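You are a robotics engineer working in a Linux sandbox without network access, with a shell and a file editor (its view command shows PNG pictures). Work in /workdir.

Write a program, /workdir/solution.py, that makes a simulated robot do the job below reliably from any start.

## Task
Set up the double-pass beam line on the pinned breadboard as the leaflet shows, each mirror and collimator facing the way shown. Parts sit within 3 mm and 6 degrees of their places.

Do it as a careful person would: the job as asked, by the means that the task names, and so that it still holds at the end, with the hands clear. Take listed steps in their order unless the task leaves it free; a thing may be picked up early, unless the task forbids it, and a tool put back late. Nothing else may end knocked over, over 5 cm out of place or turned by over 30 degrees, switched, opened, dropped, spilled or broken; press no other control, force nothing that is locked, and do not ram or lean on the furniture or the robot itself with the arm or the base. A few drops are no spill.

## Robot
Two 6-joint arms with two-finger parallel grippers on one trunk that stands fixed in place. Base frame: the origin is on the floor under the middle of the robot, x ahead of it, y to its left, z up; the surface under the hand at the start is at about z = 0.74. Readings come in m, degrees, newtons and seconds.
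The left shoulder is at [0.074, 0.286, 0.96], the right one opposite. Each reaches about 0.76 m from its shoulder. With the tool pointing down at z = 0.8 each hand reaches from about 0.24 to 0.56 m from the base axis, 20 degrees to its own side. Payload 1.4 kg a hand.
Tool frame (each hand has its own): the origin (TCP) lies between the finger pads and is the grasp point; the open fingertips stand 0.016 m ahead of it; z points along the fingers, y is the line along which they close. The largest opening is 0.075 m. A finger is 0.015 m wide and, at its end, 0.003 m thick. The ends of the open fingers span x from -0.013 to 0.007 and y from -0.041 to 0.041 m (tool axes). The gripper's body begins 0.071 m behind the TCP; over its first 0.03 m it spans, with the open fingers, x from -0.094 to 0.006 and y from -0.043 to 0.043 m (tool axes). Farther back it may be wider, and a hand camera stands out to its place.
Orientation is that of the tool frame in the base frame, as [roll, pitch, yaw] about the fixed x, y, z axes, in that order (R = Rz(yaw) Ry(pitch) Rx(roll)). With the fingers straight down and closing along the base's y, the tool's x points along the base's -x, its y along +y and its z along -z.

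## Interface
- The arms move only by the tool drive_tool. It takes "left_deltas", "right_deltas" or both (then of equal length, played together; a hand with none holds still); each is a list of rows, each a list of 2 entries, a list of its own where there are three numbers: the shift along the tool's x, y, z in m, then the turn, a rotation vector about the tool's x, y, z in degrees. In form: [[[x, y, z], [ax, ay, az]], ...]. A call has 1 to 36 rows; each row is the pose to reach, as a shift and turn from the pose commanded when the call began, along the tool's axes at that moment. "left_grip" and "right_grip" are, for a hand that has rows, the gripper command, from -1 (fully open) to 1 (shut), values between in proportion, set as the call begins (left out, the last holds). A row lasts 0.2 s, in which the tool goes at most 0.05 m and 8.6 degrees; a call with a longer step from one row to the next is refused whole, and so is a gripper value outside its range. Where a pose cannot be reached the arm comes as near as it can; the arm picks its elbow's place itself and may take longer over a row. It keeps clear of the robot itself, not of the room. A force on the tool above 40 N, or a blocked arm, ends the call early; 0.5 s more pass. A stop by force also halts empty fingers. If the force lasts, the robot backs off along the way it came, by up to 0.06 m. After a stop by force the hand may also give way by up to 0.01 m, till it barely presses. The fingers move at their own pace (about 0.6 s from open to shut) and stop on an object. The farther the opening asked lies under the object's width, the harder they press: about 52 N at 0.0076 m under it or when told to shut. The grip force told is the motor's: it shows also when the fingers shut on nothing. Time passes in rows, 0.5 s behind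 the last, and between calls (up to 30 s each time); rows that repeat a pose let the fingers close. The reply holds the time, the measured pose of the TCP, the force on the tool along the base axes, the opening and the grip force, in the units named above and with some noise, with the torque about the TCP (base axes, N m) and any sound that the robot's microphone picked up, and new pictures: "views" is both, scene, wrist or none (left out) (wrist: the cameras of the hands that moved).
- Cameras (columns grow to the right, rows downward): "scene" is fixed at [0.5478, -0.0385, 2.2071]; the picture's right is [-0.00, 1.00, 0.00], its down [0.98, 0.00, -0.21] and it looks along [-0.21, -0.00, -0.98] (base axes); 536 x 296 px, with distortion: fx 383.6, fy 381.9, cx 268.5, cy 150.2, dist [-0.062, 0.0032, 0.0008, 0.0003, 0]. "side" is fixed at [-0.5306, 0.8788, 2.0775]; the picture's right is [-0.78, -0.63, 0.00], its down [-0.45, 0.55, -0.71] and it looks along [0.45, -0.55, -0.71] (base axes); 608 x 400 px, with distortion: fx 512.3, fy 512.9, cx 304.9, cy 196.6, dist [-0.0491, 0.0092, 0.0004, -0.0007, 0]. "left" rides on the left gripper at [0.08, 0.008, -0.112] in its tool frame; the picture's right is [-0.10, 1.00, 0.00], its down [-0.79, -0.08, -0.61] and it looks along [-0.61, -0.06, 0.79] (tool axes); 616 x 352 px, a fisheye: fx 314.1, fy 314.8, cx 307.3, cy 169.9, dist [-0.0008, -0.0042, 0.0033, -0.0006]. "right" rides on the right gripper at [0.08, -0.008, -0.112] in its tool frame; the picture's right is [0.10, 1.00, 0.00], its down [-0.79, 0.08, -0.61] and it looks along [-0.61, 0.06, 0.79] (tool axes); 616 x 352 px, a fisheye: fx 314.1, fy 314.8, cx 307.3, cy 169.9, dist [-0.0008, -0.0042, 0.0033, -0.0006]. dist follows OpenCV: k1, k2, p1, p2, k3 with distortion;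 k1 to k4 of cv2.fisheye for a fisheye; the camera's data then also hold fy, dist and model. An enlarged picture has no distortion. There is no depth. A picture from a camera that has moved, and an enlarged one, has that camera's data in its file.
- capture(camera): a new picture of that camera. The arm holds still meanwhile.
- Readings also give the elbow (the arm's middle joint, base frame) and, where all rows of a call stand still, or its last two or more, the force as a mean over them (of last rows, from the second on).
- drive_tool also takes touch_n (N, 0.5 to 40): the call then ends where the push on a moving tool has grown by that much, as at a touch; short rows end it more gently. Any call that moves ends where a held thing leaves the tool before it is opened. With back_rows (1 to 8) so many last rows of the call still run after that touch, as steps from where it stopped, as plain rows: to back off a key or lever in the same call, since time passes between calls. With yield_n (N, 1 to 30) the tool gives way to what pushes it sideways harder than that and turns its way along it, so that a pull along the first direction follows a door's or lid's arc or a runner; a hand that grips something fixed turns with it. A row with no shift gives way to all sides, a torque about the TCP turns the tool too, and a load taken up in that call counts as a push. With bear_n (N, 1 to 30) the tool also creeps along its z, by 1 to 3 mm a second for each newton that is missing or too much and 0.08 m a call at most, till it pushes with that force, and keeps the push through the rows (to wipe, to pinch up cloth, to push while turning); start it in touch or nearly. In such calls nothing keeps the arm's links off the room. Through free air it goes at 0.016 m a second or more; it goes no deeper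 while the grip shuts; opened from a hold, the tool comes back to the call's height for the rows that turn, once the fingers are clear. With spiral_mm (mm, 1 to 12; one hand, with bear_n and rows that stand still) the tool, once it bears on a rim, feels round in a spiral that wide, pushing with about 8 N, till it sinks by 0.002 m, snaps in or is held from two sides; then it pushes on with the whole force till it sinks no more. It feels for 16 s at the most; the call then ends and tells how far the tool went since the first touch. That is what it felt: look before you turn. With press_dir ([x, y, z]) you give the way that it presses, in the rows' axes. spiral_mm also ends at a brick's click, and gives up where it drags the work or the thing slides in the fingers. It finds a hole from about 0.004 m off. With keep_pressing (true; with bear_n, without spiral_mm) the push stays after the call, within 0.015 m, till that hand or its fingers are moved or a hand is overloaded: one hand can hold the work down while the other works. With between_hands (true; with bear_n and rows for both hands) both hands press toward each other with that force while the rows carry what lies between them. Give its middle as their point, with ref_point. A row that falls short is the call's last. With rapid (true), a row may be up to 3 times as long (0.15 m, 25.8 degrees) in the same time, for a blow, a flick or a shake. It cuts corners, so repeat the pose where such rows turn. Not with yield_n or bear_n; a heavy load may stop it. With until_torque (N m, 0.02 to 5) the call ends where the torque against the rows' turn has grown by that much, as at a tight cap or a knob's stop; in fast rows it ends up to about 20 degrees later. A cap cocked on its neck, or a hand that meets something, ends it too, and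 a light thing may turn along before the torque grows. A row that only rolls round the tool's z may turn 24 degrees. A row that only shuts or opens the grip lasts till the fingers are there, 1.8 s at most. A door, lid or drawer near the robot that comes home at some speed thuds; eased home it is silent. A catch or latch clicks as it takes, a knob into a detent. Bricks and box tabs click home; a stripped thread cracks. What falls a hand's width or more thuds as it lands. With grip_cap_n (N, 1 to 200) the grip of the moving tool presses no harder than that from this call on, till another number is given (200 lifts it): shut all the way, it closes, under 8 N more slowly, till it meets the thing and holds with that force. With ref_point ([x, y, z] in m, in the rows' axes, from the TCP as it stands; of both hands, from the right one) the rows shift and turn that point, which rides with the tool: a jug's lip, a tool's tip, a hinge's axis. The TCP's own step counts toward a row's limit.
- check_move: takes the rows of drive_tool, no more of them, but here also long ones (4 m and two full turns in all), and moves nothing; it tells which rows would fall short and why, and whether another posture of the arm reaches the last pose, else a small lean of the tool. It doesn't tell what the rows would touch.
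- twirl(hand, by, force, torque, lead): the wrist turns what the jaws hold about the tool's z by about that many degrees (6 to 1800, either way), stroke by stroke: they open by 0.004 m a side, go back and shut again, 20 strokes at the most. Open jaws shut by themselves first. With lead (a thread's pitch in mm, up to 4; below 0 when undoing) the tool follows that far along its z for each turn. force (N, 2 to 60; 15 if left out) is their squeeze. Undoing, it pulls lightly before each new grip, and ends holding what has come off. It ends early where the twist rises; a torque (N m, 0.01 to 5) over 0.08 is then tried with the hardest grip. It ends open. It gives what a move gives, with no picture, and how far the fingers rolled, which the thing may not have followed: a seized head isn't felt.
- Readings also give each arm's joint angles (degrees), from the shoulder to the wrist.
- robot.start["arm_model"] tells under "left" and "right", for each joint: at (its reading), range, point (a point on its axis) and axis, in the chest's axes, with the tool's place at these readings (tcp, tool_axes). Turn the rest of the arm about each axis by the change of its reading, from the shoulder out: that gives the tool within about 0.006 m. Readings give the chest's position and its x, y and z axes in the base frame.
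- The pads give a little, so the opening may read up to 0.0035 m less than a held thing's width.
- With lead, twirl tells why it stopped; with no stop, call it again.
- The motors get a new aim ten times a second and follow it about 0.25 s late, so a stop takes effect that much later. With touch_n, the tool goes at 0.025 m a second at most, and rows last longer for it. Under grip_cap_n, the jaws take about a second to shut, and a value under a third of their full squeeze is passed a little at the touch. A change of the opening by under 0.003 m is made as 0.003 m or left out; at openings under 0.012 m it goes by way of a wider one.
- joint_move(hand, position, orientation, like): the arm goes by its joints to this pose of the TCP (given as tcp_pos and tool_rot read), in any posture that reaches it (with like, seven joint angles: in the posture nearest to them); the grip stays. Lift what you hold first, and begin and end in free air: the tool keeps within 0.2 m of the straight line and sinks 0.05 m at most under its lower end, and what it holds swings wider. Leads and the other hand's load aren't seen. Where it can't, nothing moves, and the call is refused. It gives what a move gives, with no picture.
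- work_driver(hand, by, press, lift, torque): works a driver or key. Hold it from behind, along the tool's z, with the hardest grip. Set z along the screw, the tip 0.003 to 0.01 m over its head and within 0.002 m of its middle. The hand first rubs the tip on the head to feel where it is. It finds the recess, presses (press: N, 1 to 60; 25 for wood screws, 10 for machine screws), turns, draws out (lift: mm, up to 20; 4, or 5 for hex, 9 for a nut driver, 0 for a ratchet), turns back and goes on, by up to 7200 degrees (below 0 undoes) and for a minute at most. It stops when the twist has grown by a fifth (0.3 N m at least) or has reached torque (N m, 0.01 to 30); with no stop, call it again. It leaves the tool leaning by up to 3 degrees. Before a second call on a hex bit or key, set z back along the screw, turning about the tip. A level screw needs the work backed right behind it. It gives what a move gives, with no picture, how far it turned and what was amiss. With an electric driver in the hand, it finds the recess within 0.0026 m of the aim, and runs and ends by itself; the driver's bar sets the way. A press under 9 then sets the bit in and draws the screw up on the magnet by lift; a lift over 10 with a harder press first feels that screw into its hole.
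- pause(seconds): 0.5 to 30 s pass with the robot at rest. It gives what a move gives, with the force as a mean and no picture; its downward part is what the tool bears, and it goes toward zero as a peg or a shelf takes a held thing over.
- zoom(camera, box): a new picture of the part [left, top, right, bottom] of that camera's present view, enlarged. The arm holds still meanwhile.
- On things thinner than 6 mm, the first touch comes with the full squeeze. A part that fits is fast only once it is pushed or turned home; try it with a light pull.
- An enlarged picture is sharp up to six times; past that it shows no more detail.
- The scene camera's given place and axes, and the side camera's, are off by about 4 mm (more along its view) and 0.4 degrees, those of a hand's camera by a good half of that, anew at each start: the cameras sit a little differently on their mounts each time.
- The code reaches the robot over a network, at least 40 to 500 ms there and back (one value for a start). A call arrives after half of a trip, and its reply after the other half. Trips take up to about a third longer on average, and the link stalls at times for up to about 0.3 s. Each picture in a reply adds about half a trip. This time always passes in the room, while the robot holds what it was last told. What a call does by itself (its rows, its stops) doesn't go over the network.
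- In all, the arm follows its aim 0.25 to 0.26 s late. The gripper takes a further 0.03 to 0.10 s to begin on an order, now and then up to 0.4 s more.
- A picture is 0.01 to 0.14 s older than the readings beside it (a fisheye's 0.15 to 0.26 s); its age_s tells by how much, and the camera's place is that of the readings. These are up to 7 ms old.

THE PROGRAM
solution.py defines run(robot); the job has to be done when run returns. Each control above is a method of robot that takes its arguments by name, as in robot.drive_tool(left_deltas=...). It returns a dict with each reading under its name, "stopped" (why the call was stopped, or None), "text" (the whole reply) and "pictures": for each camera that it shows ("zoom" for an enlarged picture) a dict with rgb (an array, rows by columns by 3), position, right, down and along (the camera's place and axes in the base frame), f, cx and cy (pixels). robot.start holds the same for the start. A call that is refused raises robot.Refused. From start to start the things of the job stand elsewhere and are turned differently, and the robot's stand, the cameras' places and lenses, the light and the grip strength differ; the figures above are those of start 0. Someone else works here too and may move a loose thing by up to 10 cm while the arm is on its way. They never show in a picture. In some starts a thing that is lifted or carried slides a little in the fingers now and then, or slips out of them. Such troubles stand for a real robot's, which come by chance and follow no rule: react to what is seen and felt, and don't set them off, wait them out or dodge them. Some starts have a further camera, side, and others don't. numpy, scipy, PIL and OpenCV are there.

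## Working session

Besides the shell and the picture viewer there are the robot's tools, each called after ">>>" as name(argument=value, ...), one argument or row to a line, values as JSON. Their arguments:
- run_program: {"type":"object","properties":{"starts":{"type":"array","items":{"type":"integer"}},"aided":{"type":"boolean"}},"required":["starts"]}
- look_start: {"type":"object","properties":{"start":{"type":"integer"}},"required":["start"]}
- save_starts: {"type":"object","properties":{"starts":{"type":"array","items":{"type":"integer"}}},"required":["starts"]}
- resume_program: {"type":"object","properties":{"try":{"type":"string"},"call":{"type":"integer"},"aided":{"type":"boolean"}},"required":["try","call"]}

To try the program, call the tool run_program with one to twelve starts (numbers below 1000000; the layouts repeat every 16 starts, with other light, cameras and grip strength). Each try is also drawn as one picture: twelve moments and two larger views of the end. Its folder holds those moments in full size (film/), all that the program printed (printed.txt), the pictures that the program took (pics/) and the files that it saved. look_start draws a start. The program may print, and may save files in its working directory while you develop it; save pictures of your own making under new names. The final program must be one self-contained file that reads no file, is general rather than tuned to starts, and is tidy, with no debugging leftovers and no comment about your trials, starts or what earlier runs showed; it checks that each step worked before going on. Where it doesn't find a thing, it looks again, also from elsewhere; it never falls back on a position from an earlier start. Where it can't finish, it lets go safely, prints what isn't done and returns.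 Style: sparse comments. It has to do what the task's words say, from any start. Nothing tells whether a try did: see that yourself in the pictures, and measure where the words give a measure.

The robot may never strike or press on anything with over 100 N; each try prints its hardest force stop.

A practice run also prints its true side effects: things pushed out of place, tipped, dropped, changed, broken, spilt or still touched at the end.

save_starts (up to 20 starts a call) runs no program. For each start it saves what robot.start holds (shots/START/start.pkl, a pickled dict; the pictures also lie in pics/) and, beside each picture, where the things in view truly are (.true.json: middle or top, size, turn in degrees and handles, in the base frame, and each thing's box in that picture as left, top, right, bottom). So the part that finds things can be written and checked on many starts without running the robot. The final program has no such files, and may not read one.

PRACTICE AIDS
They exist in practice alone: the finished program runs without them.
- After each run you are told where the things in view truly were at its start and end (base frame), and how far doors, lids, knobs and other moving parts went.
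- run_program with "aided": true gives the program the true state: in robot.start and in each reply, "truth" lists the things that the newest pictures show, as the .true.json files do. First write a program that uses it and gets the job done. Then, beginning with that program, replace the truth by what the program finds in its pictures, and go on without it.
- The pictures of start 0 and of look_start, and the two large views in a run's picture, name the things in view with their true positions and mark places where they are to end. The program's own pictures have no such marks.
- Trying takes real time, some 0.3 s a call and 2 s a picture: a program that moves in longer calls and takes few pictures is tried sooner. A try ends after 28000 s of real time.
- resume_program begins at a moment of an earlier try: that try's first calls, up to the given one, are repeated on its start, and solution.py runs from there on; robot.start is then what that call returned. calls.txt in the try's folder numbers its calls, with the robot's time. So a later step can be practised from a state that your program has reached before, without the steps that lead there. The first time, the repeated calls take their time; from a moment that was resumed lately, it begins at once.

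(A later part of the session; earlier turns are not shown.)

View /workdir/v.png

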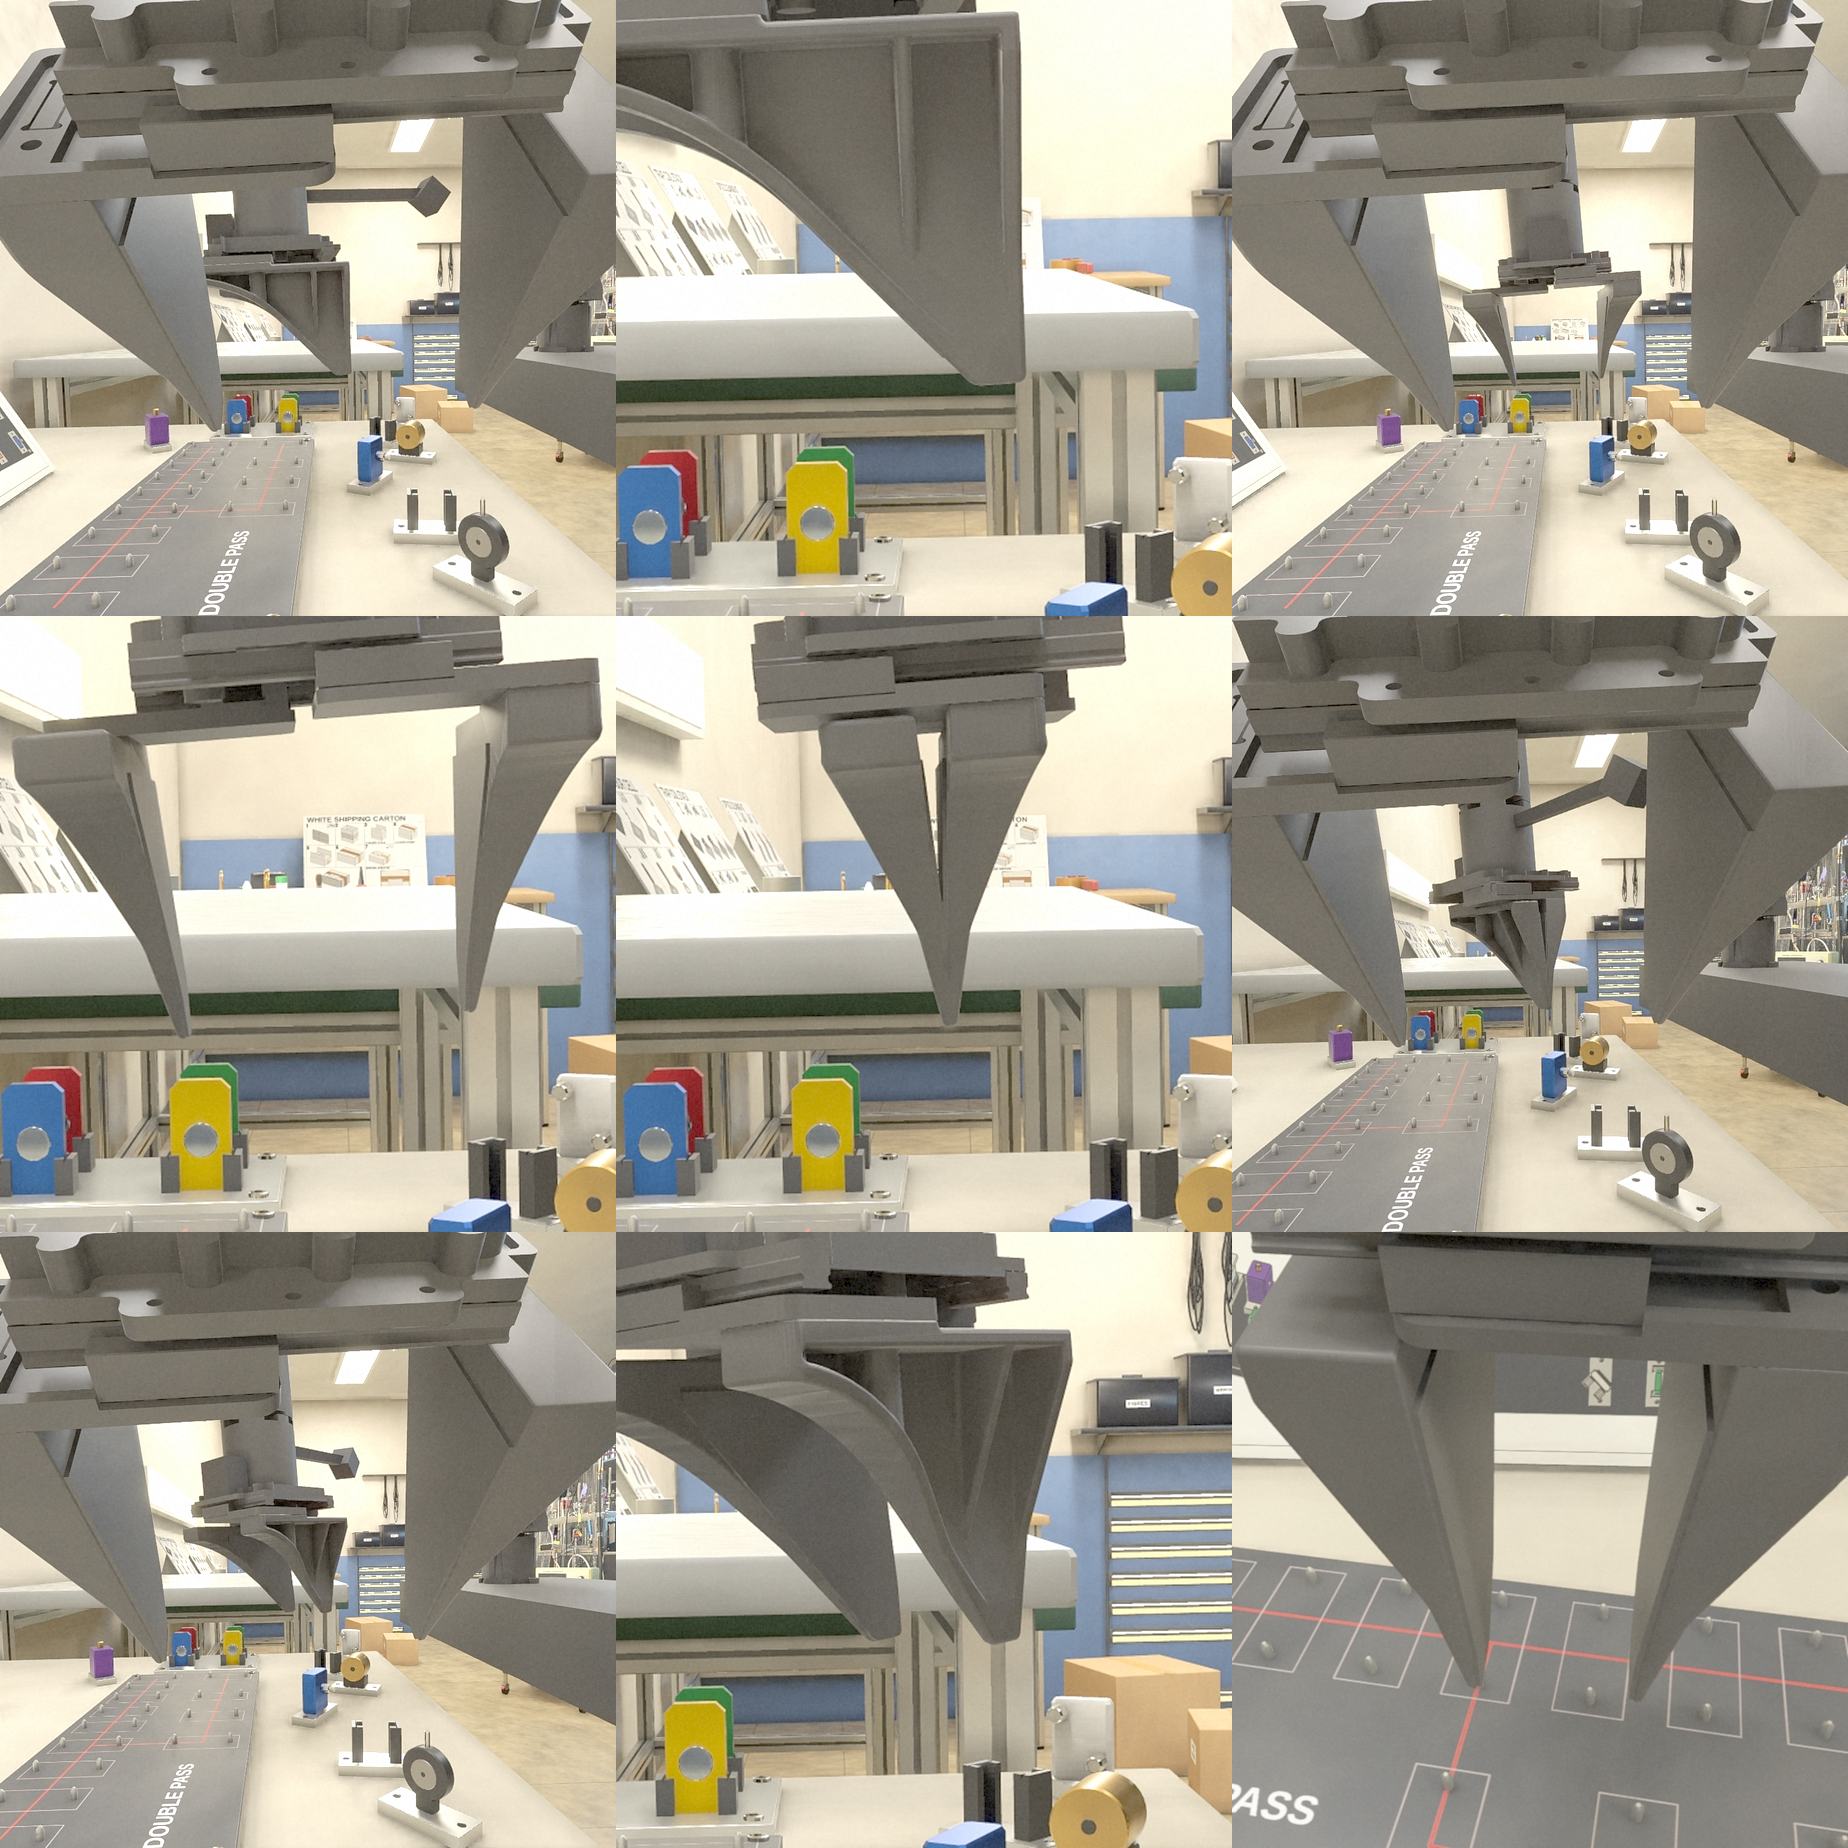

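```bash
cd /workdir; ls; ls dev runs; wc -l dev/*.py; cat dev/kin.py; cat dev/hx.py
```

```text
dev
lay.py
m_left.png
m_right.png
m_scene.png
m_side.png
pics
runs
shots
solution.py
start0
v.png
v2.png
v3.png
dev:
__pycache__
an1.py
an2.py
an3.py
an4.py
bT.pkl
bboard.py
bundle.py
cal_007_start0.pkl
cal_007_start10.pkl
core0.py
hx.py
kin.py
kin0.py
mod0.py
mont.py
plot.py

runs:
002_start1
003_start6
004_start6
005_start0
006_start0
007_start0
007_start1
007_start10
008_start7
   30 dev/an1.py
   15 dev/an2.py
   40 dev/an3.py
   18 dev/an4.py
   52 dev/bboard.py
   37 dev/bundle.py
  120 dev/core0.py
   48 dev/hx.py
   49 dev/kin.py
   18 dev/kin0.py
   45 dev/mod0.py
    9 dev/mont.py
   13 dev/plot.py
  494 total
import numpy as np
from scipy.spatial.transform import Rotation as Ro
SIDE={'left':1.0,'right':-1.0}
UP,FORE,FORE_OFF=0.264,float(np.hypot(0.245,0.06)),float(np.arctan2(0.06,0.245))
LO=np.array([-148,-88,2,-88,2,-118.]);HI=np.array([173,118,175,88,178,118.])
def ik(hand,R,p,z0=0.96):
    """returns joints (deg) as the robot reads them and the stretch margin"""
    s=SIDE[hand]
    w=p-0.044*R[:,0]-0.1663*R[:,2]-np.array([0.06,0.3*s,z0])
    az=np.arctan2(w[1],w[0]); er=np.array([np.cos(az),np.sin(az),0]); et=np.array([-np.sin(az),np.cos(az),0])
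    z=R[:,2]; lat=z@et; zr,zz=z@er,z[2]; n=np.hypot(zr,zz); u=(zr*er+np.array([0,0,zz]))/n
    pitch=np.arctan2(-zz,zr)
    r=w@er-0.02-0.074*zr/n; h=w[2]-0.074*zz/n
    d=np.hypot(r,h); margin=UP+FORE-d
    c=np.clip((UP**2+d*d-FORE**2)/(2*UP*d),-1,1); e=np.arccos(np.clip((UP**2+FORE**2-d*d)/(2*UP*FORE),-1,1))
    q2=np.pi/2-np.arctan2(h,r)-np.arccos(c)
    q3=np.pi-e+FORE_OFF
    q4=pitch-q2-(q3-np.pi/2)
    q5=np.pi/2+s*np.arcsin(lat)
    x0=np.cross(et,u); y0=np.cross(z,x0)
    q6=-s*np.arctan2(R[:,0]@y0,R[:,0]@x0)
    return np.degrees([-s*az,q2,q3,q4,q5,q6]),margin
def tool(yaw,lean=0,side=0):
    return Ro.from_euler('z',yaw,degrees=True).as_matrix()@Ro.from_euler('y',-lean,degrees=True).as_matrix()@Ro.from_euler('x',side,degrees=True).as_matrix()@np.diag([-1.,1,-1])
if __name__=='__main__':
    import pickle
    np.set_printoptions(precision=3,suppress=True,linewidth=150)
    for s in [0,6,9]:
        st=pickle.load(open(f'../shots/{s}/start.pkl','rb'))
        for h in SIDE:
            print(ik(h,Ro.from_euler('xyz',st[h+'_tool_rot'],degrees=True).as_matrix(),np.array(st[h+'_tcp_pos'])),st[h+'_joint angles'])
    def minlean(h,p,yaw,m=0.012):
        for l in sorted(range(-60,61,2),key=abs):
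            q,mg=ik(h,tool(yaw,l),p)
            if mg>m and np.all(q>LO+3) and np.all(q<HI-3): return l
        return None
    for x in [0.44,0.49,0.54,0.59,0.64]:
        for y in [0,-0.05,-0.1,-0.15,-0.2]:
            print(x,y,[(yaw,minlean('right',np.array([x,y,0.78]),yaw)) for yaw in (0,90,-90,180)])
def fk(hand,q,z0=0.96):
    s=SIDE[hand];q=np.radians(q)
    r=lambda ax,a:Ro.from_rotvec(np.eye(3)[ax]*a).as_matrix()
    R=r(2,-s*q[0]);p=np.array([0.06,0.3*s,z0])+R@[0.02,0,0]
    R=R@r(1,q[1]);p=p+R@[0,0,0.264]
    R=R@r(1,q[2]-np.pi/2);p=p+R@[0.245,0,0.06]
    R=R@r(1,q[3]);p=p+R@[0.074,0,0]
    R=R@r(2,s*(q[4]-np.pi/2))@r(0,-s*q[5])
    p=p+R@[0.1663,0,-0.044]
    return R@np.array([[0,0,1],[0,1,0],[-1,0,0.]]),p
import numpy as np, cv2, pickle, time
from scipy.spatial.transform import Rotation as Ro
from kin import *
np.set_printoptions(precision=4,suppress=True,linewidth=170)
CAMP={'left':np.array([0.08,0.008,-0.112]),'right':np.array([0.08,-0.008,-0.112])}
def fish_px(c,P):
    v=np.array([c['right'],c['down'],c['along']])@(np.asarray(P)-c['position'])
    r=np.hypot(v[0],v[1]);th=np.arctan2(r,v[2])
    return np.array([c['cx']+c['f']*th*v[0]/r,c['cy']+c['f']*th*v[1]/r])
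class H:
    def __init__(s,robot):
        s.r=robot;s.last=robot.start;s.cmd={};s.log=[];s.n=0
        for h in SIDE: s.cmd[h]=s.read(h)
    def read(s,h):
        return Ro.from_euler('xyz',s.last[h+'_tool_rot'],degrees=True).as_matrix(),np.array(s.last[h+'_tcp_pos'])
    def jm(s,h,R,p):
        s.last=s.r.joint_move(hand=h,position=[float(v) for v in p],orientation=Ro.from_matrix(R).as_euler('xyz',degrees=True).tolist())
        s.cmd[h]=(R,np.array(p,float));return s.last
    def go(s,h,R,p,step=0.04,ang=7,hold=0,grip=None,**kw):
        R0,p0=s.cmd[h];p=np.array(p,float)
        rv=Ro.from_matrix(R0.T@R).as_rotvec(degrees=True);d=R0.T@(p-p0)
        n=int(max(1,np.ceil(np.linalg.norm(d)/step),np.ceil(np.linalg.norm(rv)/ang)))
        rows=[[(d*k/n).tolist(),(rv*k/n).tolist()] for k in list(range(1,n+1))+[n]*hold]
        a={h+'_deltas':rows}
        if grip is not None:a[h+'_grip']=grip
        s.last=s.r.drive_tool(**a,**kw);s.cmd[h]=(R,p)
        return s.last
    def err(s,h):
        R,p=s.read(h);Rc,pc=s.cmd[h]
        return np.r_[(p-pc)*1000,Ro.from_matrix(R@Rc.T).as_rotvec(degrees=True)].round(2)
    def cam(s,h):
        R,p=s.read(h);sg=-SIDE[h]
        A=np.array([[0.10*sg,1,0],[-0.79,0.08*sg,-0.61],[-0.61,0.06*sg,0.79]])@R.T
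        return dict(position=p+R@CAMP[h],right=A[0],down=A[1],along=A[2],f=314.1,cx=307.3,cy=169.9)
    def zoom(s,h,box,tag,**info):
        t=time.time()
        r=s.r.zoom(camera=h,box=[int(round(b)) for b in box]);p=r['pictures']['zoom']
        s.log.append(dict(tag=tag,cam=h,box=box,pic=p,truth=r.get('truth'),read={k:v for k,v in s.last.items() if k not in('pictures','truth')},cmd=dict(s.cmd),**info))
        s.n+=1
        return p
    def zoom_at(s,h,P,half,tag,**info):
        u=fish_px(s.cam(h),P);u=np.clip(u,[half,min(half,175)],[616-half,352-min(half,175)])
        return s.zoom(h,[u[0]-half,u[1]-min(half,175),u[0]+half,u[1]+min(half,175)],tag,**info)
    def save(s,name='log.pkl'):
        pickle.dump(s.log,open(name,'wb'))
def ok(h,R,p,m=0.02,a=4):
    q,mg=ik(h,R,np.asarray(p,float));return mg>m and np.all(q>LO+a) and np.all(q<HI-a)
def wrap(a): return (a+180)%360-180
```

```bash
cd /workdir; cat dev/core0.py; cat dev/mod0.py
```

```text
import numpy as np, cv2
from scipy.spatial import ConvexHull
from scipy.spatial.transform import Rotation as Ro
np.set_printoptions(precision=3,suppress=True,linewidth=170)
def pose(R=np.eye(3),p=(0,0,0)):
    T=np.eye(4);T[:3,:3]=R;T[:3,3]=p;return T
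def inv(T): return pose(T[:3,:3].T,-T[:3,:3].T@T[:3,3])
def rz(a): return Ro.from_euler('z',a,degrees=True).as_matrix()
def app(T,P): return np.asarray(P)@T[:3,:3].T+T[:3,3]
def twist(x): return pose(Ro.from_rotvec(x[3:]).as_matrix(),x[:3])
def block(x0,x1,y0,y1,z0,z1,c=0,t=0):
    pts=[]
    for z,k in ([(z0,0),(z1-t,0),(z1,t)] if t else [(z0,0),(z1,0)]):
        for x,sx in((x0,1),(x1,-1)):
            for y,sy in((y0,1),(y1,-1)):
                pts+=[(x+sx*(c+k*.41),y+sy*k,z),(x+sx*k,y+sy*(c+k*.41),z)] if c else [(x+sx*k,y+sy*k,z)]
    return np.array(pts,float)
def rod(axis,a,b,u,v,r,n=24,ph=0):
    t=np.arange(n)*2*np.pi/n+ph
    ring=np.c_[u+r*np.cos(t),v+r*np.sin(t)]
    return np.vstack([np.insert(ring,axis,w,axis=1) for w in(a,b)])
def disc(axis,w,u,v,r,sign,n=20):
    return rod(axis,w,w,u,v,r,n)[:n],np.eye(3)[axis]*sign
class Shape:
    def __init__(s,solids,discs=(),step=1.2):
        s.V=np.vstack(list(solids)+[d[0] for d in discs])/1000
        s.planes=[];rows=[];off=0
        for k,P in enumerate(solids):
            h=ConvexHull(P);eq=h.equations
            s.planes.append(np.unique(np.round(eq/[1,1,1,1000],7),axis=0))
            for f,(tri,nb) in enumerate(zip(h.simplices,h.neighbors)):
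                for m in range(3):
                    g=nb[m];cos=eq[f,:3]@eq[g,:3]
                    if g>f and cos<0.9999:
                        i,j=np.delete(tri,m);rows.append((off+i,off+j,eq[f,:3],eq[g,:3],cos<0.85,k))
            off+=len(P)
        for k,(P,n) in enumerate(discs):
            rows+=[(off+i,off+(i+1)%len(P),n,n,True,-1-k) for i in range(len(P))];off+=len(P)
        S=[]
        for r in rows:
            L=np.linalg.norm(s.V[r[0]]-s.V[r[1]])*1000
            if L<0.6: continue
            n=max(1,int(round(L/step)));S+=[r+((m+.5)/n,) for m in range(n)]
        s.i,s.j,s.A,s.B,s.sharp,s.own,s.t=[np.array(c) for c in zip(*S)]
        s.P=s.at(s.V);s.D=s.V[s.j]-s.V[s.i];s.D/=np.linalg.norm(s.D,axis=1)[:,None]
    def at(s,V): return V[s.i]*(1-s.t[:,None])+V[s.j]*s.t[:,None]
    def hides(s,P,eye,grow=-0.00015):
        out=np.zeros(len(P),bool)
        for pl in s.planes:
            a=P@pl[:,:3].T+pl[:,3]-grow;b=pl[:,:3]@eye+pl[:,3]-grow
            with np.errstate(all='ignore'): t=a/(a-b)
            t0=np.where((a>0)&(b<=0),t,0).max(1);t1=np.where((a<=0)&(b>0),t,1).min(1)
            out|=(t0<t1)&~((a>0)&(b>0)).any(1)
        return out
    def visible(s,eye):
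        v=eye-s.P;v/=np.linalg.norm(v,axis=1)[:,None];a=(v*s.A).sum(1);b=(v*s.B).sum(1)
        sil=(a>0)!=(b>0);k=np.flatnonzero(sil|(s.sharp&(a>0.15)&(b>0.15)))
        k=k[~s.hides(s.P[k],eye)]
        return k,sil[k]
class View:
    def __init__(s,p):
        s.rgb=p['rgb'];s.f=p['f'];s.c=np.array([p['cx'],p['cy']])
        u,_,vt=np.linalg.svd(np.array([p['right'],p['down'],p['along']]).T)
        s.T=pose(u@vt,p['position'])
        s.im=cv2.GaussianBlur(np.sqrt(s.rgb.astype(np.float32)/255+0.02),(0,0),0.8)
    def px(s,Pc): return s.c+s.f*Pc[...,:2]/Pc[...,2:]
    def sample(s,im,U):
        U=U.astype(np.float32)-OFF
        return cv2.remap(im,U[...,0],U[...,1],cv2.INTER_LINEAR,borderMode=cv2.BORDER_REPLICATE)
    def lines(s,T,P,D):
        Pc=app(T,P);u=s.px(Pc);d=s.px(app(T,P+1e-4*D))-u;d/=np.linalg.norm(d,axis=1)[:,None]+1e-12
        return Pc,u,d,np.c_[-d[:,1],d[:,0]]
    def profile(s,u,d,n,r,ridge=0):
        k=np.arange(-r-4,r+5)
        pr=sum(s.sample(s.im,u[:,None]+k[None,:,None]*n[:,None]+w*d[:,None]) for w in(-2,0,2))/3
        if ridge: 
            g=pr[...,0];m=ridge
            return np.maximum(0,np.minimum(g[:,4:-4]-g[:,4-m:len(k)-4-m],g[:,4:-4]-g[:,4+m:len(k)-4+m]))+0.3*(g[:,4:-4]-(g[:,3:-5]+g[:,5:-3])/2)
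        return np.linalg.norm(pr[:,5:-3]-pr[:,3:-5],axis=2)/2
OFF=0.0
def peaks(g,sig,floor=0.004,cap=0.03):
    r=g.shape[1]//2;k=np.arange(-r+1,r);m=g[:,1:-1]
    sc=np.where((m>=g[:,:-2])&(m>=g[:,2:])&(m>floor),(np.minimum(m,cap)+0.15*m)*np.exp(-.5*(k/sig)**2),0)
    b=sc.argmax(1);i=np.arange(len(g));l,c,h=g[i,b],g[i,b+1],g[i,b+2]
    return k[b]+0.5*(l-h)/np.minimum(l-2*c+h,-1e-9),np.where(sc[i,b]>0,np.minimum(c/cap,1),0)
def jac(v,T,P,Pc,n):
    g=np.c_[n,-(n*Pc[:,:2]).sum(1)/Pc[:,2]]*(v.f/Pc[:,2:]);g=g@T[:3,:3]
    return np.c_[g,np.cross(P,g)],g
def measure(v,sh,T,r):
    k,sil=sh.visible(inv(T)[:3,3]);Pc,u,d,n=v.lines(T,sh.P[k],sh.D[k])
    e,w=peaks(v.profile(u,d,n,r+1),r*0.7)
    w=w*np.where(sil,1,0.4)*((u>6)&(u<np.array(v.rgb.shape[1::-1])-6)).all(1)
    J,g=jac(v,T,sh.P[k],Pc,n);return k,e,w,J,g
def fit(v,sh,T,radii,pri=np.array([100,100,100,10,10,10.])):
    for r in radii:
        k,e,w,J,g=measure(v,sh,T,r);x=np.zeros(6)
        for it in range(4):
            ww=w/(1+((e-J@x)/max(0.6,r*0.3))**2)**2
            x=np.linalg.solve(J.T@(J*ww[:,None])+np.diag(pri**2*r*r),J.T@(ww*e))
        T=T@twist(x)
    return T,float(np.mean(w*np.exp(-.5*((e-J@x)/0.8)**2)))
def shift_search(v,sh,T,R=110,st=3):
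    gx=cv2.Sobel(v.im,cv2.CV_32F,1,0)/8;gy=cv2.Sobel(v.im,cv2.CV_32F,0,1)/8
    maps=[cv2.GaussianBlur(cv2.dilate(np.minimum(np.linalg.norm(gx*np.cos(a)+gy*np.sin(a),axis=2),0.025)-0.5*np.minimum(np.linalg.norm(-gx*np.sin(a)+gy*np.cos(a),axis=2),0.025),np.ones((5,5))),(0,0),1.5) for a in np.arange(8)*np.pi/8]
    maps=np.pad(np.array(maps),((0,0),(300,300),(300,300)));best=(-1,)
    for dz in(0.94,0.97,1,1.03,1.06):
      for dy in(-4,-2,0,2,4):
        T1=T@pose(rz(dy));T1[:3,3]*=dz
        k,sil=sh.visible(inv(T1)[:3,3]);k=k[sil][::2];Pc,u,d,n=v.lines(T1,sh.P[k],sh.D[k])
        b=np.round(np.arctan2(n[:,1],n[:,0])/(np.pi/8)).astype(int)%8;u=np.round(u).astype(int)+300
        acc=sum(maps[bb,y-R:y+R+1:st,x-R:x+R+1:st] for bb,(x,y) in zip(b,u))/len(k)
        iy,ix=np.unravel_index(acc.argmax(),acc.shape)
        if acc.max()>best[0]: best=(acc.max(),T1,np.array([ix*st-R,iy*st-R]))
    _,T1,sft=best;c=app(T1,[0,0,0.02]);a=c/np.linalg.norm(c);b=np.r_[(v.px(c)+sft-v.c)/v.f,1];b/=np.linalg.norm(b)
    return pose(Ro.from_rotvec(np.cross(a,b)).as_matrix())@T1
def draw(v,sh,T,im=None,sc=2):
    if im is None: im=cv2.resize((255*(v.rgb[:,:,::-1]/255.)**0.7).astype(np.uint8),None,fx=sc,fy=sc,interpolation=cv2.INTER_CUBIC)
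    k,sil=sh.visible(inv(T)[:3,3])
    for (x,y),s in zip(v.px(app(T,sh.P[k])),sil): cv2.circle(im,(int((x-OFF+.5)*sc*8-4),int((y-OFF+.5)*sc*8-4)),9,(0,255,0) if s else (255,0,255),-1,cv2.LINE_AA,3)
    return im
from core0 import *
def base(p): return [block(-12,12,-27,27,0,p['h'])],[disc(2,p['h'],0,s*p['hy'],p['hr'],1) for s in(1,-1)]
def rotz(P,a): return P@rz(a).T
def collim(p):
    S,D=base(p)
    return S+[block(p['x0'],p['x1'],-p['w'],p['w'],p['h'],p['top'],p['c'],p['t']),rod(0,p['k1'],p['x0'],0,p['bz'],p['kr'],12),rod(0,-20,p['k1'],0,p['bz'],p['kr2'],12)],D+[disc(0,p['x1']+.2,0,p['bz'],p['ar'],1)]
def shutter(p):
    S,D=base(p)
    return S+[block(-p['x1'],p['x1'],-p['w'],p['w'],p['h'],p['top'],p['c'],p['t'])],D+[disc(0,s*(p['x1']+.2),0,p['bz'],p['ar'],s) for s in(1,-1)]
def modul(p):
    S,D=shutter(p);return S+[rod(2,p['top'],p['t2'],0,0,p['kr'],12)],D
def isol(p):
    S,D=base(p)
    return S+[rod(0,-p['x1'],p['x1'],0,p['bz'],p['r'],32),block(-p['bx'],p['bx'],-p['by'],p['by'],p['h'],p['bt'],1)],D+[disc(0,s*(p['x1']+.2),0,p['bz'],p['ar'],s) for s in(1,-1)]
def split(p):
    S,D=base(p)
    return S+[block(-p['bx'],p['bx'],-p['by'],p['by'],p['h'],p['bt'],p['c']),block(-p['g'],p['g'],-p['g'],p['g'],p['bt'],p['c0'],0.6),block(-p['cx'],p['cx'],-p['cy'],p['cy'],p['c0'],p['top'],p['c2'])],D
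def iris(p):
    S,D=base(p)
    return S+[rod(0,-p['x1'],p['x1'],0,p['bz'],p['r'],32),block(-p['bx'],p['bx'],-p['by'],p['by'],p['h'],17,0.8),rod(2,42,54,0,0,p['kr'],8)],D+[disc(0,s*(p['x1']+.2),0,p['bz'],p['ar'],s,32) for s in(1,-1)]
def mirror(p,a=0):
    S,D=base(p)
    B=[block(p['x0'],p['x1'],-p['w'],p['w'],p['h'],p['top'],p['c'],p['t']),rod(0,p['x0']-p['mt'],p['x0'],0,p['bz'],p['mr'],32)]+[rod(0,p['x1'],p['k1'],-s*p['ky'],p['bz']+s*p['kz'],p['kr'],10) for s in(1,-1)]
    return S+[rotz(b,a) for b in B],D
def posts(p,z0):
    return [block(-p['px'],p['px'],s*p['y1'],s*p['y2'],z0,p['pt']) for s in(1,-1)]+[block(q*p['sx'],q*p['px'],s*p['y0'],s*p['y1'],z0,p['pt']) for s in(1,-1) for q in(1,-1)]
def holder(p):
    S,D=base(p);return S+posts(p,p['h']),D
def frame(p):
    w,c,t=p['w'],p['c'],p['top']
    o=np.array([(-w,0),(w,0),(w,t-c),(w-c,t),(c-w,t),(-w,t-c)])
    return [np.vstack([np.insert(o,0,x,axis=1) for x in(-p['x1'],p['x1'])])]+posts(p,0),[disc(0,s*(p['x1']+.2),0,p['bz'],p['ar'],s,24) for s in(1,-1)]
B=dict(h=8,hy=21.5,hr=2.4)
MI=dict(B,x0=-4,x1=5,w=14,top=46,c=2,t=1.4,mt=1.4,bz=30,mr=10.3,k1=15.8,ky=9,kz=11,kr=4)
M={'collimator':(collim,dict(B,x0=-7,x1=7,w=15,top=46,c=1.5,t=1,k1=-16,bz=30,kr=4,kr2=2.7,ar=5)),
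'shutter block':(shutter,dict(B,x1=6.5,w=15,top=46,c=1.5,t=1,bz=30,ar=3.5)),
'modulator':(modul,dict(B,x1=12,w=15,top=44,c=1.5,t=1,bz=30,ar=2,t2=52,kr=3.4)),
'isolator':(isol,dict(B,x1=13.7,bz=30,r=14,bx=11,by=12,bt=20,ar=2.5)),
'splitter block':(split,dict(B,bx=12,by=15,bt=20,c=1.5,g=10,c0=40,cx=12,cy=15,top=44.7,c2=1.2)),
'iris mount':(iris,dict(B,x1=3.3,bz=30,r=15,bx=3.3,by=6,kr=1.5,ar=8)),
'end mirror':(mirror,MI),
'folding mirror':(lambda p:mirror(p,225),MI),
'slotted holder':(holder,dict(B,px=7,y0=9.5,y1=13.6,y2=17.3,pt=34,sx=3.35)),
'frame':(frame,dict(w=13,c=4,top=48,x1=3,bz=22,ar=7.3,px=7,y0=9.5,y1=13.6,y2=17.3,pt=16,sx=3.35)),
}
```

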